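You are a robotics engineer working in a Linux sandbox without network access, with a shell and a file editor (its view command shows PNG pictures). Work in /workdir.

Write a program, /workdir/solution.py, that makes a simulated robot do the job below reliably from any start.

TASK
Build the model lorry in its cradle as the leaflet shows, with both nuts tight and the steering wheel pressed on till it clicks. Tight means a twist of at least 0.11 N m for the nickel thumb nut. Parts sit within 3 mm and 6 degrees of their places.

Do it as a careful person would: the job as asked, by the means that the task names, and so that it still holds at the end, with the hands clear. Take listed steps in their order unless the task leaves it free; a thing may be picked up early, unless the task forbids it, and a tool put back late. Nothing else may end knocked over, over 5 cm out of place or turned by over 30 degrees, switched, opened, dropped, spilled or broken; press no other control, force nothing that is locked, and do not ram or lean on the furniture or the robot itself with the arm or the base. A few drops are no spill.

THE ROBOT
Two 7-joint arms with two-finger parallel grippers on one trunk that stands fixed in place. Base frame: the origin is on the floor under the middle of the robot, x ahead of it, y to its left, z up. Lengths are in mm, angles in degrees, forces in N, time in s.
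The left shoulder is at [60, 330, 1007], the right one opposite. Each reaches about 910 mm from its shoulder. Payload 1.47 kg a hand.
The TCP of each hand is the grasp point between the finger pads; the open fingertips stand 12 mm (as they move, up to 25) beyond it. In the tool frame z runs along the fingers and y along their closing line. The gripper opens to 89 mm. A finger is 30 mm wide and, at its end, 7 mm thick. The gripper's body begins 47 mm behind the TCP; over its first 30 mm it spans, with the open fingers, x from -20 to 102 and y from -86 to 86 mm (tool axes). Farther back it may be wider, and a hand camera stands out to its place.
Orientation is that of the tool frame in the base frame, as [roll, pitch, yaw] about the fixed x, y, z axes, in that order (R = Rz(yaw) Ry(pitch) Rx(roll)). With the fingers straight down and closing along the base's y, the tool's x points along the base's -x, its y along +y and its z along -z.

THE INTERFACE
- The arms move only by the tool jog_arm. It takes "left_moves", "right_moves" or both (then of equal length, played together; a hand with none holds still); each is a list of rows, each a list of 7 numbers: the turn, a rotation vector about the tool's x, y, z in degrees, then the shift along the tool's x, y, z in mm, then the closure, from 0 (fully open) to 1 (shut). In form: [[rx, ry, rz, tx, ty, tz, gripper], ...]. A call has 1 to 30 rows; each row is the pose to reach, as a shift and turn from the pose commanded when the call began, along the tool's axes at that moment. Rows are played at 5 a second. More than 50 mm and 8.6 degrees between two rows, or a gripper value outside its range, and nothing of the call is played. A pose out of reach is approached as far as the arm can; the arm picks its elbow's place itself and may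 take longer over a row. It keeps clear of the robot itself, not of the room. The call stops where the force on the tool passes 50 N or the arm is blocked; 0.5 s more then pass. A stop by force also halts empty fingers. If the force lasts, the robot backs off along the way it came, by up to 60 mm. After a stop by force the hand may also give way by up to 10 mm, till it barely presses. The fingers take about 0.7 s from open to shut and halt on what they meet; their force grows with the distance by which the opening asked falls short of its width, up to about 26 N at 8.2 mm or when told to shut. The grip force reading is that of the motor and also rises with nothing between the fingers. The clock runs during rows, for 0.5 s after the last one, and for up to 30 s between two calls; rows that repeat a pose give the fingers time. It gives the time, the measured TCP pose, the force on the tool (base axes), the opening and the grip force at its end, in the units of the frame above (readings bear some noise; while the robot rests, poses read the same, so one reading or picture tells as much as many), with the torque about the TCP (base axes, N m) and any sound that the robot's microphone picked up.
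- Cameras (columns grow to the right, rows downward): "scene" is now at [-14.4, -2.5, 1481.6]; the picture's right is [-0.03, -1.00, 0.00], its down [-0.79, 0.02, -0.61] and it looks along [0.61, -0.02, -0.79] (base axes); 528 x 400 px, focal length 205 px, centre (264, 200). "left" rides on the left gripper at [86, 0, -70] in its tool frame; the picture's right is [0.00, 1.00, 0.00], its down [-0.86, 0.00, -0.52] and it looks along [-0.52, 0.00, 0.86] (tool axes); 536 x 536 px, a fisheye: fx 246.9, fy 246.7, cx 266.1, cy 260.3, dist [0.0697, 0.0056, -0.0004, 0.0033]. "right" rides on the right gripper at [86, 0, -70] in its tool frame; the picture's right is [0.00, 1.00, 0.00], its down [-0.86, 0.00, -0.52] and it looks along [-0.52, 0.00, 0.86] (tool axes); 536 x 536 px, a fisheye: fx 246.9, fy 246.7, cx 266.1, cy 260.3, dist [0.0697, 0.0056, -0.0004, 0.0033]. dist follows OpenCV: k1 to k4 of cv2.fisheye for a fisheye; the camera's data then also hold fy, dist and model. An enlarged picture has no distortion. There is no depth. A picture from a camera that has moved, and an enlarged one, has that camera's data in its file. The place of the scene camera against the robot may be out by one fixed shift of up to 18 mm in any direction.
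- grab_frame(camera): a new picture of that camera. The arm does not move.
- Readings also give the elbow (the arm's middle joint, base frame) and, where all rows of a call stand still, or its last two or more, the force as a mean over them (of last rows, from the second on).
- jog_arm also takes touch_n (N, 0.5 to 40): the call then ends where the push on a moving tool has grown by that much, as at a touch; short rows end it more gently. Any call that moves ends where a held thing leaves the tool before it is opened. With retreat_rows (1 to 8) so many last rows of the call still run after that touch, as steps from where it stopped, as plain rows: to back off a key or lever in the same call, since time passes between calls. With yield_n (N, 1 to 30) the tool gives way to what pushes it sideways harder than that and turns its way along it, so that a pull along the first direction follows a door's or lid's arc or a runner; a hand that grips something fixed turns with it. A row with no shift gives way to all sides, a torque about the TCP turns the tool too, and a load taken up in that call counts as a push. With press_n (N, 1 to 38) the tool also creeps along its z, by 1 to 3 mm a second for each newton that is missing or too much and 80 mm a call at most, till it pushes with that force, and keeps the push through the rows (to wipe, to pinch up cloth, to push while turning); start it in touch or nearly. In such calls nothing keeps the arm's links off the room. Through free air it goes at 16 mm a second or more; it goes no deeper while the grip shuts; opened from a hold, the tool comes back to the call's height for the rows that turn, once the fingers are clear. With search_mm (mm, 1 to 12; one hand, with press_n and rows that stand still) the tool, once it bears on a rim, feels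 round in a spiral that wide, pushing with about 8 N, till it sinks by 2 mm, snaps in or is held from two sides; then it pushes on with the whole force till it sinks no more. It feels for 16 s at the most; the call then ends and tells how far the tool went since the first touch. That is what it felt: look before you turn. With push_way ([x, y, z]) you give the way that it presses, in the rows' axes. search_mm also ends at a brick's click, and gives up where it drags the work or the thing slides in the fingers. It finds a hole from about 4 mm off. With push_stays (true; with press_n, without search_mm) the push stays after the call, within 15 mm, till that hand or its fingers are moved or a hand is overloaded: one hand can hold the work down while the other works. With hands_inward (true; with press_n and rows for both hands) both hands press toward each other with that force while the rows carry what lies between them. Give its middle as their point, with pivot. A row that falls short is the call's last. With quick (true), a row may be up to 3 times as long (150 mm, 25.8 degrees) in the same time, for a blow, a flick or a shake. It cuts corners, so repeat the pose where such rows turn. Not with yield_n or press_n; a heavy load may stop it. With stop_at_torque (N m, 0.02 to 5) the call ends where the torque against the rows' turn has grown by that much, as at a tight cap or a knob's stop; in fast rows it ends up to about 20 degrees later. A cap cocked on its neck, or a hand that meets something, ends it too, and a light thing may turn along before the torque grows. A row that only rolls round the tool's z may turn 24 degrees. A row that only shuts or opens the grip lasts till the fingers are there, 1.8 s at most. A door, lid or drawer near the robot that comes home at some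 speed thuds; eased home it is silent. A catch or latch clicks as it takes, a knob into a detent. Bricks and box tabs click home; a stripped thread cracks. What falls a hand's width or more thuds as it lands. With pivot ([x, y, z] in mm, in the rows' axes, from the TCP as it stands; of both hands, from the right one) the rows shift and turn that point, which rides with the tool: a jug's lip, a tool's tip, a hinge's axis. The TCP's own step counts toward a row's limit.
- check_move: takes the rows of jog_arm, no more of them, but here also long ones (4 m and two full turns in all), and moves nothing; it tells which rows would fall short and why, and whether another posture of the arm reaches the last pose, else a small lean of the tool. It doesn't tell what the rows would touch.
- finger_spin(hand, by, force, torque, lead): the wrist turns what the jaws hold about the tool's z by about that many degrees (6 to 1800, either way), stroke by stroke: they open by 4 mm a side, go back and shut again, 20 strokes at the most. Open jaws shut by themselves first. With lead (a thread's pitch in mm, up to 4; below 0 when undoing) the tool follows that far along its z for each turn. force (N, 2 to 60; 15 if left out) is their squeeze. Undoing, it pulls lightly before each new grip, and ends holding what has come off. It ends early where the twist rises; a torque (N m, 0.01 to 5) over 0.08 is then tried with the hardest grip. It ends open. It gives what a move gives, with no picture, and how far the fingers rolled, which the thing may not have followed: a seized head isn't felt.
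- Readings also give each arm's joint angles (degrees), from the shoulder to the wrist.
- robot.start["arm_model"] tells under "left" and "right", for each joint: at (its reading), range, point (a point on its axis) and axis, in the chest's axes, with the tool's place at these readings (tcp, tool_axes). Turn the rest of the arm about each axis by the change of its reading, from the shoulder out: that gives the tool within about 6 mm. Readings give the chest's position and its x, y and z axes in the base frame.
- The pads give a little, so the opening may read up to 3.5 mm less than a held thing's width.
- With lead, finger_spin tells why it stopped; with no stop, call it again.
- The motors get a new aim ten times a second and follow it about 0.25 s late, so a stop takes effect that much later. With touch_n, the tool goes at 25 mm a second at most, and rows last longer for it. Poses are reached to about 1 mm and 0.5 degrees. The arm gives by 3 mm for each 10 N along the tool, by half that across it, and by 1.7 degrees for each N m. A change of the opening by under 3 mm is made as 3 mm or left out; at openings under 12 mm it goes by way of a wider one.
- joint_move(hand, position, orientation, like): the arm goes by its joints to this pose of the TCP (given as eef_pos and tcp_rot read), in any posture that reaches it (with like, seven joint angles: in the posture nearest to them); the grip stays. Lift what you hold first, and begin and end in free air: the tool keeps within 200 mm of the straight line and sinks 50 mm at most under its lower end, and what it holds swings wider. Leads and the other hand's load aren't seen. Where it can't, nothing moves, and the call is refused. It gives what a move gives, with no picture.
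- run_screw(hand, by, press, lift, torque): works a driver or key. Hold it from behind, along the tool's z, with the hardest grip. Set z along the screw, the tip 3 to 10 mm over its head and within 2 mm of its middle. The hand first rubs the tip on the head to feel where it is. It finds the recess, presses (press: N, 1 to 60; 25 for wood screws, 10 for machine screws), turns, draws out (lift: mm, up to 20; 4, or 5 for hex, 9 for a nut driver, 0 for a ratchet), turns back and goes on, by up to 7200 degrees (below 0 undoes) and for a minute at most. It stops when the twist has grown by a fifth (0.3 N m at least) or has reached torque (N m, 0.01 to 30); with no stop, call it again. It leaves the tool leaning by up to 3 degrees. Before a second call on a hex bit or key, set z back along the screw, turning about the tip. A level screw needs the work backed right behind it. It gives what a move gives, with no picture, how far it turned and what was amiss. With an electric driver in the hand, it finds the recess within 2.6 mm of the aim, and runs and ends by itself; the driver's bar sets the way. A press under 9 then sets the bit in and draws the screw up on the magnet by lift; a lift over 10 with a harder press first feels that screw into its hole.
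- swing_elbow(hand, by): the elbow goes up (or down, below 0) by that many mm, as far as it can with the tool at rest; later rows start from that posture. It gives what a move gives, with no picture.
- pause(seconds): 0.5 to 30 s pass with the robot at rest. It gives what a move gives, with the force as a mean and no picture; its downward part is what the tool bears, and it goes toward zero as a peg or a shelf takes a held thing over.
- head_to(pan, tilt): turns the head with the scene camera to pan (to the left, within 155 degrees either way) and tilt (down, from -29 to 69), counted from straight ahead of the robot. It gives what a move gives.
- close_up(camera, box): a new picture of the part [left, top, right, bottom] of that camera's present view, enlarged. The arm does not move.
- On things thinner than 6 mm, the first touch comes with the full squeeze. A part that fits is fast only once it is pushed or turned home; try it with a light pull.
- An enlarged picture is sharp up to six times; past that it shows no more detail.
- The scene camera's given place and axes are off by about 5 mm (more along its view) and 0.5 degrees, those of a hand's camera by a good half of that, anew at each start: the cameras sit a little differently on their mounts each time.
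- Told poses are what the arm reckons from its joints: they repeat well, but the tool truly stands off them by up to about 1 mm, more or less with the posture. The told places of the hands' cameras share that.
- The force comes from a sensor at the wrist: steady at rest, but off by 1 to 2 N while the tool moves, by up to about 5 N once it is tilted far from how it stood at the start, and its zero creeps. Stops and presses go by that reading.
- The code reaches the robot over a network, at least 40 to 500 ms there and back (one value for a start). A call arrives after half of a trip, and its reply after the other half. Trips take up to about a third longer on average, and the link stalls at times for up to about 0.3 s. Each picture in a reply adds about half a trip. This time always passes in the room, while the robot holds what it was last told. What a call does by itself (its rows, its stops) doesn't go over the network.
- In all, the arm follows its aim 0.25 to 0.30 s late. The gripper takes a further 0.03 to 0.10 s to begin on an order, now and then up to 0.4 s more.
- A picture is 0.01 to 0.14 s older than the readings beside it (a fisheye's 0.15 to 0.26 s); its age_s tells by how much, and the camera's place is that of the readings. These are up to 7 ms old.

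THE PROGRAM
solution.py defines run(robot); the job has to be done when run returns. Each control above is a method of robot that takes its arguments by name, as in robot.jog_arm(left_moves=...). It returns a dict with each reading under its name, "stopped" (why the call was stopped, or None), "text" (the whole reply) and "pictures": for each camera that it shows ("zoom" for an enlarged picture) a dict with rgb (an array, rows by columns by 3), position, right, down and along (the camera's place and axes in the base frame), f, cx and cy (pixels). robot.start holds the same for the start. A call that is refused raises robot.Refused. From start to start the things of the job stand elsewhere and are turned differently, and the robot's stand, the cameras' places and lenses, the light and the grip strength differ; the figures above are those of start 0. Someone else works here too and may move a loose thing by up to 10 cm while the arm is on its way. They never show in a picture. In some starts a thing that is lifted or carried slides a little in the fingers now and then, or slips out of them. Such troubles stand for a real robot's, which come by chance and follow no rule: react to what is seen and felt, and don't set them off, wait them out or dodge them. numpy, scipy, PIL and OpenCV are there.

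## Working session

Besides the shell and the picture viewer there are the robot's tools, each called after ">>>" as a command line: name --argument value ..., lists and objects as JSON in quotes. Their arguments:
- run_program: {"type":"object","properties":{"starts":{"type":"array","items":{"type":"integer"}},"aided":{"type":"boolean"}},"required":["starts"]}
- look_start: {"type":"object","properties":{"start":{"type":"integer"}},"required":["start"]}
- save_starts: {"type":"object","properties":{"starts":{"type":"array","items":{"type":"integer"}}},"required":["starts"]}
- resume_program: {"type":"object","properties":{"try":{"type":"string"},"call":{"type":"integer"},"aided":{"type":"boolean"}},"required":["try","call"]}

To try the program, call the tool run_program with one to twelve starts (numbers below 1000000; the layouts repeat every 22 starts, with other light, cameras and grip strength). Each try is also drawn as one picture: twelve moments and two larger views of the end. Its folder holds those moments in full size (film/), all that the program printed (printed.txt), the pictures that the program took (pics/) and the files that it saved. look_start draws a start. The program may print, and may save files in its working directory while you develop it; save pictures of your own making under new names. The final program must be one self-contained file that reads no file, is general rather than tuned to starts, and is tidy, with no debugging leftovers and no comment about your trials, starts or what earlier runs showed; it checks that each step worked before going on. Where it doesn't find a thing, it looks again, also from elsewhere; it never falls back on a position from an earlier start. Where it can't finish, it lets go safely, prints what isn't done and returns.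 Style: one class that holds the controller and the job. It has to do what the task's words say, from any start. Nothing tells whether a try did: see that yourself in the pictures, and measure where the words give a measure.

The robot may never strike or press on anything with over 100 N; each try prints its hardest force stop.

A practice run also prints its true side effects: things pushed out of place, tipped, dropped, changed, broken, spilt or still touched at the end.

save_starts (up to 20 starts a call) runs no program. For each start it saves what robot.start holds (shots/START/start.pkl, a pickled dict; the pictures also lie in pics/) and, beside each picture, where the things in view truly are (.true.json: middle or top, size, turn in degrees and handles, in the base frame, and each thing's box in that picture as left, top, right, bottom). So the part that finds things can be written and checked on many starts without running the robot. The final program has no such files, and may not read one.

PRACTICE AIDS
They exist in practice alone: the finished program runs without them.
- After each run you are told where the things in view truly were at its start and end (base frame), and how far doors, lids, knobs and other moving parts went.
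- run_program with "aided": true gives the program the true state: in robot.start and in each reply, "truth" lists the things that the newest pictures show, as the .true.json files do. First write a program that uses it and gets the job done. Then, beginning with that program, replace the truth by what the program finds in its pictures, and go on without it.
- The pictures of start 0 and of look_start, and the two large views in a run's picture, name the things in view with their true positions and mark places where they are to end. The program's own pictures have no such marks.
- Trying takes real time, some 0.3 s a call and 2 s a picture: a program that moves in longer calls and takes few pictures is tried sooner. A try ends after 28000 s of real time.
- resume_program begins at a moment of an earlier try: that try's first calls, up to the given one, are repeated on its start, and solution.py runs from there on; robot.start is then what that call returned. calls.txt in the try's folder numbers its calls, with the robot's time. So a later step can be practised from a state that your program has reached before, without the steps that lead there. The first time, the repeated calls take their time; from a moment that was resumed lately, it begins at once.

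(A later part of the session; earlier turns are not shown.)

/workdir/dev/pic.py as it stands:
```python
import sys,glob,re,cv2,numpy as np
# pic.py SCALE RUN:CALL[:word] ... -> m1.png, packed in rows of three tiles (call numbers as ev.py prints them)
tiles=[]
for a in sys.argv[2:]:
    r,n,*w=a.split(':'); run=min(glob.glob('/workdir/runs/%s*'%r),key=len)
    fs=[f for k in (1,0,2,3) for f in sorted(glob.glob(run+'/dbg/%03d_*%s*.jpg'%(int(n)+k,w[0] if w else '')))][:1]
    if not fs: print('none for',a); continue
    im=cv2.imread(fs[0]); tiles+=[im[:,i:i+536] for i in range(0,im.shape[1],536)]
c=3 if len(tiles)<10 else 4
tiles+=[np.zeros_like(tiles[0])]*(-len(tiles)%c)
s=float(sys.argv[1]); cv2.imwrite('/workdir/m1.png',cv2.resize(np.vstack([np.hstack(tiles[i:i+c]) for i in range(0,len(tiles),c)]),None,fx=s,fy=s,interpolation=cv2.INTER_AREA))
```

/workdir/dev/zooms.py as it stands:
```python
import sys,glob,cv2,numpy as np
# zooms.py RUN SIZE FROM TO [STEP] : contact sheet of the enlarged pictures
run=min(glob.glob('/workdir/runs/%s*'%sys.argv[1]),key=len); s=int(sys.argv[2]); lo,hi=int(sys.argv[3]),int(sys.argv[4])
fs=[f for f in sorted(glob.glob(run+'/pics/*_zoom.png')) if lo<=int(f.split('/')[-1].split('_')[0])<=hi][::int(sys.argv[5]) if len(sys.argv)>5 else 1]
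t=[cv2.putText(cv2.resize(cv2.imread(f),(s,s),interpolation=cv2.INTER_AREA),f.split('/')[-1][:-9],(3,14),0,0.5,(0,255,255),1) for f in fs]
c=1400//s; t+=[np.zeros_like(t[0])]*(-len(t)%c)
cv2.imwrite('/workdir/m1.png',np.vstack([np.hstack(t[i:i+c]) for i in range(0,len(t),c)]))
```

View /workdir/m1.png

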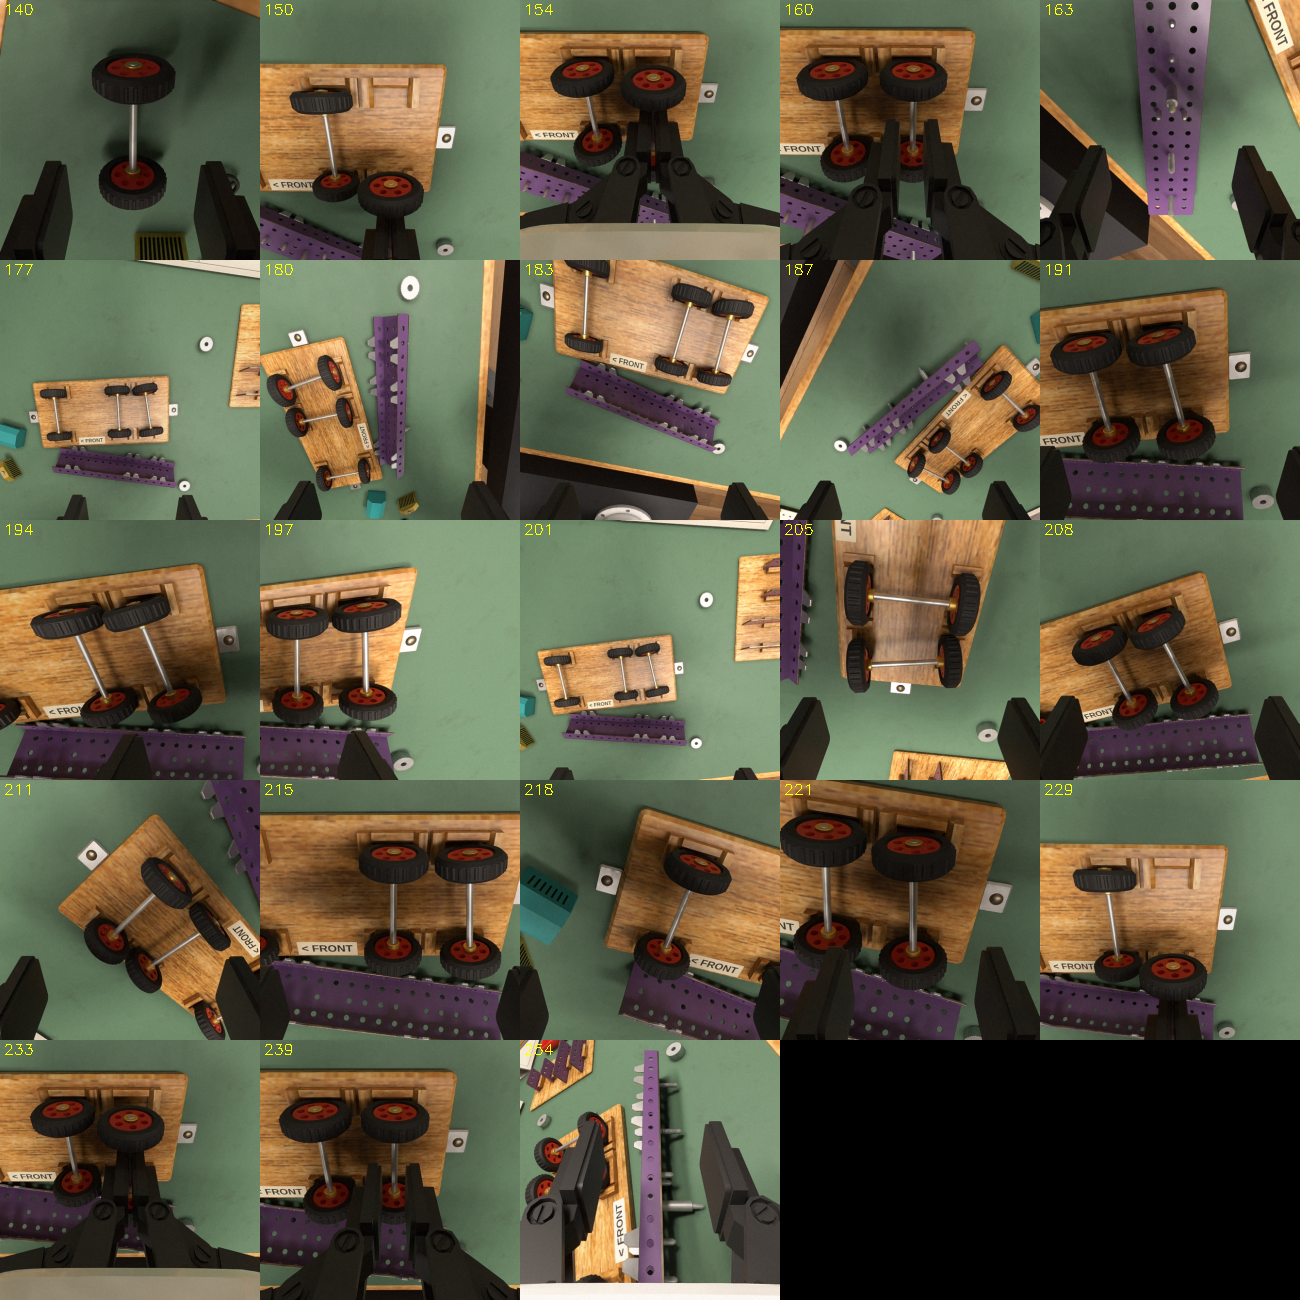

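>>> run_program --starts '[6008,6011,6001,6003,6004]' --aided true

```text
start 6008: the program ran to its end; ended at 1197 s after 788 calls; force stops 0; side effects: none; picture: runs/072_start6008/film.png
truly, at the start (base frame, mm): wheel set middle [294.0, -47.0, 759.0], turned 19.0 degrees; wheel set middle [381.0, 11.0, 759.0], turned 98.0 degrees; wheel set middle [542.0, -229.0, 759.0], turned -173.0 degrees; lorry chassis middle [292.0, -315.0, 767.0], turned -123.0 degrees; brass radiator middle [347.0, -138.0, 757.0], turned 110.0 degrees; teal bonnet middle [405.0, -148.0, 755.0], turned 70.0 degrees; red seat middle [720.0, -87.0, 753.0], turned -109.0 degrees; cream cab middle [523.0, -91.0, 769.0], turned -20.0 degrees; teal cab roof middle [453.0, -59.0, 747.0], turned 8.0 degrees; load bed middle [328.0, -656.0, 753.0], turned 19.0 degrees; side board middle [447.0, -569.0, 758.0], turned -93.0 degrees; side board middle [483.0, -571.0, 758.0], turned -93.0 degrees; end board middle [519.0, -572.0, 758.0], turned -93.0 degrees; end board middle [555.0, -574.0, 758.0], turned -93.0 degrees; steering wheel middle [362.0, -72.0, 744.0], turned 131.0 degrees; nickel thumb nut middle [299.0, -441.0, 745.0], turned 120.0 degrees
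truly, at the end (base frame, mm): wheel set middle [432.0, -373.0, 769.0], turned -90.0 degrees; wheel set middle [433.0, -236.0, 769.0], turned 90.0 degrees; wheel set middle [433.0, -330.0, 769.0], turned -90.0 degrees; lorry chassis middle [433.0, -303.0, 789.0], turned -90.0 degrees; brass radiator middle [434.0, -209.0, 802.0], turned 89.0 degrees; teal bonnet middle [434.0, -233.0, 800.0], turned -90.0 degrees; red seat middle [434.0, -284.0, 798.0], turned -90.0 degrees; cream cab middle [433.0, -273.0, 808.0], turned -90.0 degrees; teal cab roof middle [433.0, -273.0, 838.0], turned 90.0 degrees; load bed middle [433.0, -351.0, 798.0], turned 90.0 degrees; side board middle [407.0, -350.0, 809.0], turned -90.0 degrees; side board middle [459.0, -351.0, 809.0], turned -90.0 degrees; end board middle [434.0, -299.0, 809.0], turned 180.0 degrees; end board middle [433.0, -403.0, 809.0], turned 180.0 degrees; steering wheel middle [434.0, -265.0, 812.0], turned 115.0 degrees; nickel thumb nut middle [433.0, -377.0, 800.0], turned -61.0 degrees
The lorry is built.
TRUTH 16 things: all within 2.6 mm

start 6011: the program ran to its end; ended at 1005 s after 600 calls; force stops 0; side effects: none; picture: runs/072_start6011/film.png
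truly, at the start (base frame, mm): wheel set middle [411.0, -92.0, 759.0], turned -84.0 degrees; wheel set middle [281.0, -92.0, 759.0], turned -97.0 degrees; wheel set middle [315.0, -186.0, 759.0], turned -67.0 degrees; lorry chassis middle [298.0, -337.0, 767.0], turned -90.0 degrees; brass radiator middle [237.0, -159.0, 757.0], turned 176.0 degrees; teal bonnet middle [558.0, -267.0, 755.0], turned -38.0 degrees; red seat middle [231.0, -348.0, 753.0], turned 135.0 degrees; cream cab middle [578.0, -78.0, 769.0], turned -141.0 degrees; teal cab roof middle [523.0, -192.0, 747.0], turned -92.0 degrees; load bed middle [324.0, -583.0, 753.0], turned -118.0 degrees; side board middle [426.0, -591.0, 758.0], turned -72.0 degrees; side board middle [461.0, -580.0, 758.0], turned -72.0 degrees; end board middle [495.0, -568.0, 758.0], turned -72.0 degrees; end board middle [529.0, -557.0, 758.0], turned -72.0 degrees; steering wheel middle [365.0, -33.0, 744.0], turned -117.0 degrees; nickel thumb nut middle [384.0, -717.0, 745.0], turned 180.0 degrees
truly, at the end (base frame, mm): wheel set middle [432.0, -382.0, 769.0], turned -90.0 degrees; wheel set middle [432.0, -425.0, 769.0], turned -90.0 degrees; wheel set middle [433.0, -288.0, 769.0], turned -90.0 degrees; lorry chassis middle [432.0, -356.0, 789.0], turned -91.0 degrees; brass radiator middle [434.0, -261.0, 802.0], turned -90.0 degrees; teal bonnet middle [433.0, -286.0, 800.0], turned 89.0 degrees; red seat middle [433.0, -337.0, 798.0], turned -91.0 degrees; cream cab middle [433.0, -326.0, 808.0], turned -92.0 degrees; teal cab roof middle [433.0, -326.0, 838.0], turned -92.0 degrees; load bed middle [431.0, -404.0, 798.0], turned 89.0 degrees; side board middle [405.0, -403.0, 809.0], turned -91.0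 degrees; side board middle [457.0, -404.0, 809.0], turned -91.0 degrees; end board middle [430.0, -456.0, 809.0], turned -1.0 degrees; end board middle [432.0, -352.0, 809.0], turned -1.0 degrees; steering wheel middle [433.0, -318.0, 812.0], turned -118.0 degrees; nickel thumb nut middle [432.0, -378.0, 800.0], turned 137.0 degrees
Setback: the wheel set slipped out of the fingers.
Setback: the fingers missed the roof.
The lorry is built.
TRUTH 16 things: all within 2.6 mm

start 6001: the program ran to its end; ended at 1464 s after 727 calls; force stops 0; side effects: none; picture: runs/072_start6001/film.png
truly, at the start (base frame, mm): wheel set middle [531.0, 126.0, 759.0], turned 31.0 degrees; wheel set middle [307.0, 15.0, 759.0], turned -149.0 degrees; wheel set middle [348.0, -96.0, 759.0], turned 46.0 degrees; lorry chassis middle [501.0, -163.0, 767.0], turned -77.0 degrees; brass radiator middle [539.0, 189.0, 757.0], turned 47.0 degrees; teal bonnet middle [531.0, 296.0, 755.0], turned -111.0 degrees; red seat middle [469.0, 168.0, 753.0], turned 29.0 degrees; cream cab middle [393.0, 46.0, 769.0], turned -21.0 degrees; teal cab roof middle [715.0, 5.0, 747.0], turned 174.0 degrees; load bed middle [766.0, -400.0, 753.0], turned -110.0 degrees; side board middle [774.0, -203.0, 758.0], turned -40.0 degrees; side board middle [797.0, -175.0, 758.0], turned -40.0 degrees; end board middle [820.0, -147.0, 758.0], turned -40.0 degrees; end board middle [843.0, -120.0, 758.0], turned -40.0 degrees; steering wheel middle [633.0, 105.0, 744.0], turned 72.0 degrees; nickel thumb nut middle [697.0, -325.0, 745.0], turned -148.0 degrees
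truly, at the end (base frame, mm): wheel set middle [610.0, -69.0, 769.0], turned 135.0 degrees; wheel set middle [641.0, -100.0, 769.0], turned 135.0 degrees; wheel set middle [544.0, -3.0, 769.0], turned 135.0 degrees; lorry chassis middle [592.0, -50.0, 789.0], turned -45.0 degrees; brass radiator middle [525.0, 18.0, 802.0], turned 135.0 degrees; teal bonnet middle [543.0, -1.0, 800.0], turned 135.0 degrees; red seat middle [579.0, -36.0, 798.0], turned -45.0 degrees; cream cab middle [571.0, -28.0, 808.0], turned 135.0 degrees; teal cab roof middle [570.0, -28.0, 838.0], turned 135.0 degrees; load bed middle [627.0, -84.0, 798.0], turned -44.0 degrees; side board middle [644.0, -65.0, 809.0], turned -44.0 degrees; side board middle [609.0, -103.0, 809.0], turned -44.0 degrees; end board middle [663.0, -120.0, 809.0], turned 46.0 degrees; end board middle [589.0, -48.0, 809.0], turned -134.0 degrees; steering wheel middle [566.0, -23.0, 812.0], turned 147.0 degrees; nickel thumb nut middle [608.0, -65.0, 800.0], turned -77.0 degrees
Setback: the nut slipped out of the fingers.
The lorry is built.
TRUTH 16 things: all within 2.6 mm

start 6003: the program ran to its end; ended at 6743 s after 2750 calls; force stops 1, the hardest at 50 N; side effects: none; picture: runs/072_start6003/film.png
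truly, at the start (base frame, mm): wheel set middle [284.0, 177.0, 759.0], turned -52.0 degrees; wheel set middle [328.0, 116.0, 759.0], turned -42.0 degrees; wheel set middle [432.0, 327.0, 759.0], turned 1.0 degrees; lorry chassis middle [479.0, 45.0, 767.0], turned 134.0 degrees; brass radiator middle [484.0, 163.0, 757.0], turned -148.0 degrees; teal bonnet middle [433.0, 193.0, 755.0], turned 44.0 degrees; red seat middle [474.0, 227.0, 753.0], turned -50.0 degrees; cream cab middle [655.0, 163.0, 769.0], turned -83.0 degrees; teal cab roof middle [581.0, 252.0, 747.0], turned -131.0 degrees; load bed middle [665.0, -201.0, 753.0], turned -78.0 degrees; side board middle [730.0, -69.0, 758.0], turned -66.0 degrees; side board middle [763.0, -54.0, 758.0], turned -66.0 degrees; end board middle [796.0, -40.0, 758.0], turned -66.0 degrees; end board middle [829.0, -25.0, 758.0], turned -66.0 degrees; steering wheel middle [692.0, 112.0, 744.0], turned -104.0 degrees; nickel thumb nut middle [558.0, -113.0, 745.0], turned -155.0 degrees
truly, at the end (base frame, mm): wheel set middle [610.0, 73.0, 769.0], turned -45.0 degrees; wheel set middle [543.0, 139.0, 769.0], turned -45.0 degrees; wheel set middle [640.0, 42.0, 769.0], turned -45.0 degrees; lorry chassis middle [592.0, 92.0, 789.0], turned -45.0 degrees; brass radiator middle [484.0, 147.0, 752.0], turned 135.0 degrees; teal bonnet middle [541.0, 141.0, 800.0], turned -45.0 degrees; red seat middle [578.0, 105.0, 798.0], turned -44.0 degrees; cream cab middle [655.0, 163.0, 769.0], turned -83.0 degrees; teal cab roof middle [581.0, 252.0, 747.0], turned -131.0 degrees; load bed middle [626.0, 58.0, 798.0], turned -44.0 degrees; side board middle [644.0, 77.0, 809.0], turned -44.0 degrees; side board middle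 [607.0, 39.0, 809.0], turned -44.0 degrees; end board middle [588.0, 94.0, 809.0], turned -134.0 degrees; end board middle [663.0, 22.0, 809.0], turned -134.0 degrees; steering wheel middle [692.0, 112.0, 744.0], turned -104.0 degrees; nickel thumb nut middle [607.0, 76.0, 800.0], turned -137.0 degrees
Setback: no radiator was found.
Setback: no radiator was found.
Setback: the left arm was stopped on its way.
Setback: no radiator was found.
Setback: no radiator was found.
Setback: no radiator was found.
Setback: no radiator was found.
Setback: no radiator was found.
EXC RuntimeError('stuck')

start 6004: the program ran to its end; ended at 1271 s after 609 calls; force stops 0; side effects: none; picture: runs/072_start6004/film.png
truly, at the start (base frame, mm): wheel set middle [399.0, 263.0, 759.0], turned -141.0 degrees; wheel set middle [467.0, 116.0, 759.0], turned -81.0 degrees; wheel set middle [644.0, -81.0, 759.0], turned 28.0 degrees; lorry chassis middle [392.0, -51.0, 767.0], turned -108.0 degrees; brass radiator middle [589.0, 143.0, 757.0], turned -85.0 degrees; teal bonnet middle [659.0, 128.0, 755.0], turned -167.0 degrees; red seat middle [595.0, 273.0, 753.0], turned 82.0 degrees; cream cab middle [504.0, 228.0, 769.0], turned -135.0 degrees; teal cab roof middle [833.0, 180.0, 747.0], turned -101.0 degrees; load bed middle [392.0, -232.0, 753.0], turned -90.0 degrees; side board middle [527.0, -230.0, 758.0], turned -99.0 degrees; side board middle [563.0, -236.0, 758.0], turned -99.0 degrees; end board middle [598.0, -241.0, 758.0], turned -99.0 degrees; end board middle [634.0, -247.0, 758.0], turned -99.0 degrees; steering wheel middle [566.0, 180.0, 744.0], turned -142.0 degrees; nickel thumb nut middle [629.0, 63.0, 745.0], turned -87.0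 degrees
truly, at the end (base frame, mm): wheel set middle [533.0, 63.0, 769.0], turned -90.0 degrees; wheel set middle [533.0, -31.0, 769.0], turned -90.0 degrees; wheel set middle [533.0, -74.0, 769.0], turned 90.0 degrees; lorry chassis middle [534.0, -5.0, 789.0], turned -90.0 degrees; brass radiator middle [534.0, 90.0, 802.0], turned 90.0 degrees; teal bonnet middle [534.0, 65.0, 800.0], turned 90.0 degrees; red seat middle [534.0, 14.0, 798.0], turned -90.0 degrees; cream cab middle [534.0, 24.0, 808.0], turned 90.0 degrees; teal cab roof middle [534.0, 23.0, 838.0], turned -89.0 degrees; load bed middle [534.0, -53.0, 798.0], turned -89.0 degrees; side board middle [508.0, -54.0, 809.0], turned -89.0 degrees; side board middle [560.0, -53.0, 809.0], turned -89.0 degrees; end board middle [533.0, -1.0, 809.0], turned -180.0 degrees; end board middle [535.0, -105.0, 809.0], turned -179.0 degrees; steering wheel middle [534.0, 33.0, 812.0], turned 37.0 degrees; nickel thumb nut middle [534.0, -79.0, 800.0], turned -73.0 degrees
Setback: the bonnet slipped out of the fingers.
The lorry is built.
TRUTH 16 things: all within 2.6 mm
```

```bash
cd /workdir; python3 dev/ev.py 072_start6003 440 640 | cut -c1-200 | head -90; python3 dev/zooms.py 071_start6008 260 254 320
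```

```text
462 down 3.1
465 kept 0.64
468 kept 0.72
510 down 2.1
512 placed end board [0.81 0.8 0.79 0.76 0.36 0.59 0.58 0.46]
512 sits [0.4 0.11 0.28] [0.12 0.02 -0.37] aside 0.4 rise 0.3
515 placed end board [0.71 0.71 0.71 0.71 0.46 0.55 0.48 0.44]
515 sits [0.07 1.01 3.54] [-0.45 -0.02 -0.12] aside 1.1 rise 3.6
518 placed end board [0.54 0.54 0.54 0.54 0.48 0.58 0.39 0.43]
518 sits [0.82 0.41 -1.68] [-0.17 -0.19 -0.35] aside 0.9 rise -1.6
518 plan end board (right, c12.9 w41, tip, [0, -11.58, 2.05], [23.83, 30, 0], [-43.7, 30, 0], goal 0 room 12.7) 
521 refit end board [0.59 0.59 0.59] [-0.97 -0.23 -0.01] -0.21
521 plan end board (right, c12.6 w41, tip, [0, -11.58, 2.05], [23.62, 30, 0], [-43.7, 30, 0], goal 0 room 12.6) 
527 grasp [-0.05 -0.41 0.3]
529 kept 0.7
532 kept 0.63
540 down 0.8
542 placed end board [0.73 0.73 0.72 0.7 0.27 0.44 0.54 0.49]
542 sits [0.52 -0.28 0.35] [0.12 0.13 -0.06] aside 0.6 rise 0.4
545 placed end board [0.73 0.73 0.73 0.73 0.73 0.31 0.52 0.51]
545 sits [0.37 -0.24 0.61] [-0.01 0.25 -0.16] aside 0.5 rise 0.7
545 sits [0.37 -0.24 0.61] [-0.01 0.25 -0.16] aside 0.5 rise 0.7
545 plan side board (left, c7.8 w1, tip, [-3.33, -0, 5.6], [-66.17, 20, 0], [-43.43, 20, 0], goal 0 room 10.4) (+1)
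550 refit side board [0.84 0.84 0.84] [-0.66 -0.77 -0.21] -0.01
550 plan side board (left, c7.0 w1, tip, [-3.33, -0, 5.6], [-66.18, 20, 0], [-43.43, 20, 0], goal 0 room 10.4) 
556 grasp [0.44 -0.38 -0.36]
558 kept 0.64
561 kept 0.53
566 down 0.6
568 placed side board [0.72 0.72 0.72 0.73 0.43 0.72 0.68 0.54]
568 sits [0.3 0.18 0.48] [0.3 0.09 -0.18] aside 0.3 rise 0.6
571 placed side board [0.78 0.78 0.78 0.78 0.62 0.59 0.52 0.44]
571 sits [-0.43 -0.09 -0.15] [-0.17 0.37 -0.02] aside 0.3 rise 0.2
571 sits [-0.43 -0.09 -0.15] [-0.17 0.37 -0.02] aside 0.3 rise 0.2
571 plan side board (left, c8.8 w1, tip, [6.7, 0, 5.6], [-66.17, 30, 0], [-43.58, 30, 0], goal 0 room 8.0) 
574 refit side board [0.86 0.86 0.86] [-1.26 -0.97 -0.25] 0.09
574 plan side board (left, c8.7 w1, tip, [6.7, 0, 5.6], [-66.08, 30, 0], [-43.58, 30, 0], goal 0 room 8.0) 
580 grasp [0.41 0.02 -0.16]
582 kept 0.55
585 kept 0.53
589 down 0.4
591 placed side board [0.85 0.85 0.84 0.84 0.63 0.85 0.58 0.7]
591 sits [0.07 0.2 -0.11] [-0 0.18 -0.04] aside 0.2 rise 0.0
594 placed side board [0.77 0.78 0.77 0.78 0.54 0.63 0.6 0.57]
594 sits [0.44 0.14 -0.41] [-0.09 0.24 -0.09] aside 0.5 rise -0.2
594 sits [0.44 0.14 -0.41] [-0.09 0.24 -0.09] aside 0.5 rise -0.2
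594 plan seat (left, c5.6 w32, tip, [12, -0, 5.17], [-49.46, -0, 0], [-45.39, -0, 0], goal 0 room 2.4) 
597 refit seat [0.96 0.96 0.35 0.96 0.35] [-1.47 -0.3 -0.05] -0.4
597 plan seat (left, c8.4 w32, tip, [8, -0, 18.17], [-49.86, -0, 0], [-45.39, -0, 0], goal 0 room 5.1) 
603 grasp [0.46 0.48 -0.08]
605 kept 0.64
608 kept 0.51
612 down 0.2
614 placed seat [0.7 0.71 0.7 0.68]
614 sits [-0.17 -0.11 0.09] [-0.02 0.04 0.09] aside 0.2 rise 0.1
614 sits [-0.17 -0.11 0.09] [-0.02 0.04 0.09] aside 0.2 rise 0.1
614 plan bonnet (left, c2.1 w32, tip, [-0, -0, 15.7], [43.77, 0, -0], [-44.44, -0, 0], goal 0 room 20.0) 
617 refit bonnet [0.88 0.88 0.88] [-1.58 -0.71 -0.36] 0.2
617 plan bonnet (left, c1.8 w32, tip, [-0, -0, 15.7], [43.97, 0, -0], [-44.44, -0, 0], goal 0 room 20.0) 
623 grasp [0.14 0.5 0.64]
625 kept 0.51
628 kept 0.62
636 down -0.4
638 placed bonnet [0.73 0.73 0.71 0.7]
638 sits [0.04 0.33 -0.16] [-0.09 -0.06 -0.02] aside 0.4 rise -0.1
638 sits [0.04 0.33 -0.16] [-0.09 -0.06 -0.02] aside 0.4 rise -0.1
```

View /workdir/m1.png

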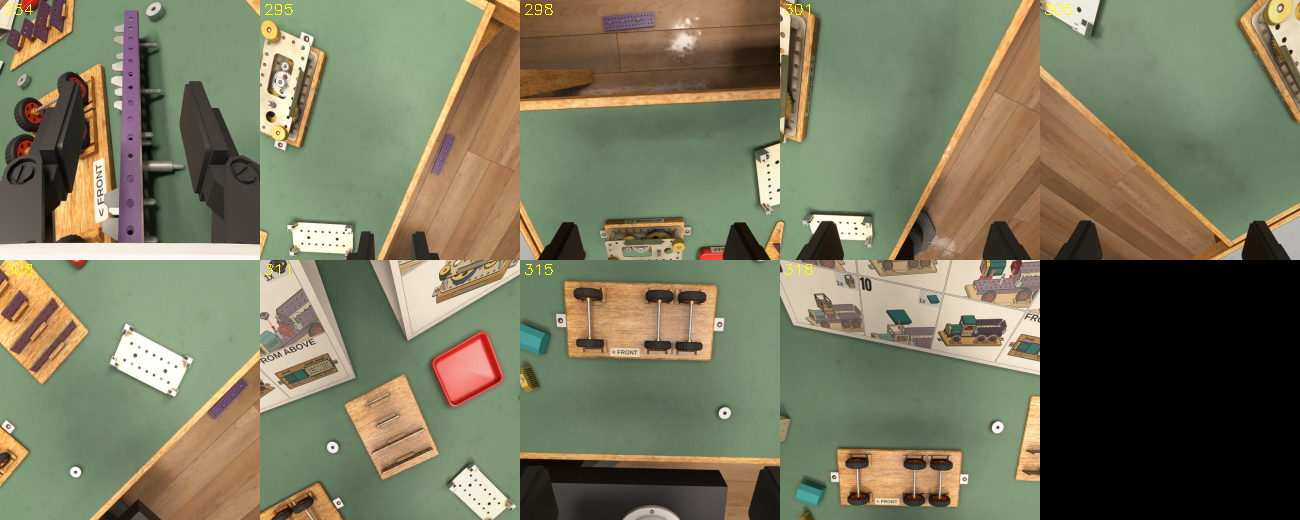

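```bash
cd /workdir; python3 dev/ev.py 072_start6003 638 900 | cut -c1-230 | head -50; sed -n '/^def lay_of_the_table/,/^def [a-z_]*(.*):$/p' src/3_see.py | head -70
```

```text
638 placed bonnet [0.73 0.73 0.71 0.7]
638 sits [0.04 0.33 -0.16] [-0.09 -0.06 -0.02] aside 0.4 rise -0.1
638 sits [0.04 0.33 -0.16] [-0.09 -0.06 -0.02] aside 0.4 rise -0.1
641 search radiator [[482.58, 151.48, 756.69], [481.6, 151.94, 749.47], [374.09, 9.02, 748.36], [424.27, -40.82, 748.58]]
650 locate radiator 0.28 [481.22 151.7 749.46] 158.59
653 search radiator [[481.77, 151.42, 749.68], [346.6, 31.34, 749.21], [389.96, -10.9, 749.49]]
656 search radiator [[483.61, 152.46, 748.94], [758.45, 241.83, 749.89], [828.26, 191.97, 749.5]]
661 search radiator [[693.57, -317.83, 749.38], [728.98, -352.16, 749.07], [644.19, -267.3, 749.68]]
666 search radiator [[840.23, 199.93, 749.25], [771.84, 237.39, 749.01], [881.02, 164.27, 749.35]]
669 search radiator [[477.44, 154.72, 756.69], [480.21, 153.88, 749.68], [268.92, 110.31, 749.38], [408.62, 371.35, 749.43]]
672 search radiator [[409.82, 378.18, 749.48], [500.08, 466.98, 750.0], [373.45, 340.66, 749.07]]
683 locate radiator 0.27 [757.22 -386.42 737.76] 54.02
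692 locate radiator 0.27 [816.34 -444.58 759.39] 174.33
703 locate radiator 0.22 [761.63 231.19 767.24] 111.25
712 locate radiator 0.24 [754.04 234.49 775.63] 38.05
721 locate radiator 0.05 [383.46 435.77 804.24] 90.0
733 REACH row 1'}

733 unwinding [110 -11 -59 106 -10 80 8]
734 joint_move
736 locate radiator 0.13 [333.05 -5.69 802.65] 73.88
745 locate radiator 0.12 [313.43 10.78 802.8] 69.74
754 locate radiator 0.2 [748.12 237.59 779.74] 45.61
763 locate radiator 0.23 [753.18 241.01 767.47] 64.64
775 locate radiator 0.25 [791.6 -421.43 736.65] 53.34
784 locate radiator 0.27 [732.44 -357.79 746.29] 23.66
795 locate radiator 0.1 [262.16 62 781.34] 96.95
804 locate radiator 0.05 [447.1 509.29 805.06] 44.42
815 locate radiator 0.21 [452.18 -82.61 755.41] 7.72
824 locate radiator 0.19 [500.22 -128.95 739.17] 86.39
833 locate radiator 0.25 [356.53 12.4 756.94] 150.59
845 locate radiator 0.12 [340.39 -15.01 805.83] 89.54
856 locate radiator 0.23 [706.88 -336.77 735.2] 134.98
865 locate radiator 0.23 [777.18 -405.19 741.26] 164.62
876 locate radiator 0.14 [833.88 176.62 766.03] 74.94
885 locate radiator 0.09 [347.54 394.99 789.48] 90.0
885 SETBACK no radiator was found
889 search radiator [[482.95, 151.05, 756.69], [481.4, 151.58, 749.47], [394.96, -12.0, 748.45], [438.05, -53.61, 748.58]]
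898 locate radiator 0.29 [480.77 150.49 750.92] 28.36
def lay_of_the_table(views, things, middle, cell=8):
    """Points that bound whatever stands on the table besides the things, and points well inside its free top."""
    xs, ys = (np.arange(-700, 701, cell) + middle[i] for i in (0, 1))
    bare = [cv2.morphologyEx(tints_of(view)[1].astype(np.uint8), cv2.MORPH_OPEN, disc(7)) for view in views]
    known = [np.max([silhouette(view, thing.kind.shape, thing.pose) for thing in things], axis=0) for view in views]
    explained = [a | cv2.dilate(b, disc(11 if view.dist is None else 5)) for a, b, view in zip(bare, known, views)]

    def shown(masks, z):
        points = lattice(xs, ys, z)
        return np.uint8(np.max([sampled(view, 255 * mask, points) > 250 for view, mask in zip(views, masks)], axis=0))

    _, labels = cv2.connectedComponents(cv2.morphologyEx(shown(bare, middle[2]), cv2.MORPH_OPEN, disc(3)))
    main = np.argwhere(labels == np.bincount(labels[labels > 0]).argmax())[:, ::-1].astype(np.float32)
    outline = np.rint(cv2.boxPoints(cv2.minAreaRect(main))).astype(np.int32)
    table = cv2.fillConvexPoly(np.zeros(labels.shape, np.uint8), outline, 1)
    standing = cv2.morphologyEx(cv2.erode(table, disc(5)) * (1 - shown(explained, middle[2])), cv2.MORPH_OPEN, disc(3))
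    free = lattice(xs, ys, middle[2])[cv2.erode(table * (1 - standing), disc(11)) > 0]
    points = []
    for z in middle[2] + np.arange(cell, 330, cell):
        above = standing * (1 - shown(explained, z))
        points.append(lattice(xs, ys, z)[standing > cv2.erode(above, disc(3))])
        standing = above
    return np.vstack(points), free
```

```bash
cd /workdir; python3 dev/pic.py 0.6 072_start6003:650 2>&1 | tail -3; ls runs/072_start6003 | grep -v "^state_\|^[0-9]" | head -20;  python3 dev/ev.py 072_start6003 0 130 | grep -i "found\|radiator"
```

```text
calls.txt
dbg
film
film.png
log.txt
pics
printed.txt
solution.py
survey.pkl
70 found load bed [666.2 -199.68 740.1] 102.1 0.99
70 found chassis [480.83 45.37 740.1] -45.9 0.98
70 found bonnet [435.04 194.04 740.1] 43.8 0.93
70 found roof [583.18 254.11 740.1] 48.7 0.91
70 found seat [476.54 227.42 740.1] 130.5 0.86
70 found nut [559.85 -112.96 740.1] 0.0 0.85
70 found steering wheel [693.95 111.91 740.1] 0.0 0.83
70 found nut [443.53 -41.45 740.1] 0.1 0.75
70 found board holder [780.3 -46.66 740.1] 113.8 0.74
70 found wheel set [434.34 328.14 740.1] 0.7 0.66
70 found wheel set [286.32 177.64 740.1] 128.4 0.65
70 found cab [656.19 163.29 740.1] 96.7 0.63
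70 found wheel set [330.33 116.59 740.1] 138.1 0.59
```

View /workdir/m1.png

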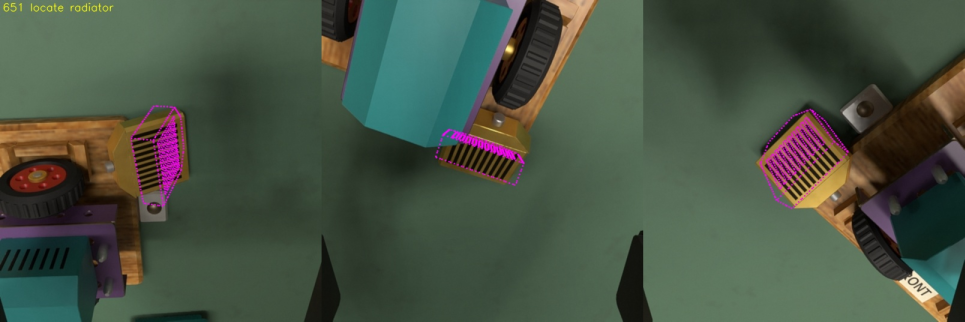

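```bash
cd /workdir; ls runs/072_start6003 | grep pkl | head -5; ls runs/072_start6003 | grep locate | head; ls dev; for r in runs/069_* runs/070_* runs/072_*; do echo -n "$r: "; grep -a " found " $r/log.txt | head -20 | awk '{print $3}' | sort | uniq -c | awk '{printf "%s%s ", $2, ($1>1?"x"$1:"")}'; echo; done
```

```text
state_000.pkl
state_070.pkl
state_085.pkl
state_090.pkl
state_105.pkl
__pycache__
bias.py
build.py
cal0.py
close.pkl
col0.py
col1.py
cover.py
cradles.pkl
cradles2.pkl
crop.py
dbg.py
det0.py
dims.py
dims2.py
dims3.py
e1.py
e2.py
e3.py
e4.py
e5.py
e52.py
e53.py
e54.py
e55.py
e56.py
e6.py
e7.py
ed.py
ev.py
exp1.py
exp2.py
exp3.py
fallback_056.py
fallback_067.py
fallback_071.py
find0.py
fk.py
flatstat.py
geo.py
hand_old.pkl
hand_y.pkl
hand_z.pkl
handall.py
handcases.pkl
harness.py
joints.py
lg.py
lib0.py
lib1.py
loc1.py
loc_before.txt
locall.py
mdl.py
meas.py
nutsw.py
nutsw2.py
obs0.py
off.py
ortho0.py
pic.py
plan0.py
refit.pkl
seatall.py
show.py
slips.py
stat0.py
stat1.py
sum.py
survey12.pkl
survey15.pkl
survey17.pkl
survey2.pkl
survey20.pkl
survey5.pkl
survey6.pkl
survey7.pkl
survey9.pkl
t1.py
t2.py
t3.py
t4.py
t5.py
t6.py
t7.py
t8.py
t9.py
then.sh
top.py
world12.pkl
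world15.pkl
world17.pkl
world2.pkl
world20.pkl
world5.pkl
world6.pkl
world7.pkl
wrap.sh
zooms.py
runs/069_start310: 
runs/069_start311: 
runs/069_start312: 
runs/069_start313: 
runs/069_start314: 
runs/069_start315: 
runs/069_start5006: 
runs/069_start5008: 
runs/070_start314: 
runs/070_start320: 
runs/070_start321: 
runs/070_start322: 
runs/070_start323: 
runs/070_start324: 
runs/070_start325: 
runs/070_start326: 
runs/070_start327: 
runs/070_start328: 
runs/072_start6001: 
runs/072_start6003: 
runs/072_start6004: 
runs/072_start6008: 
runs/072_start6011: 
```

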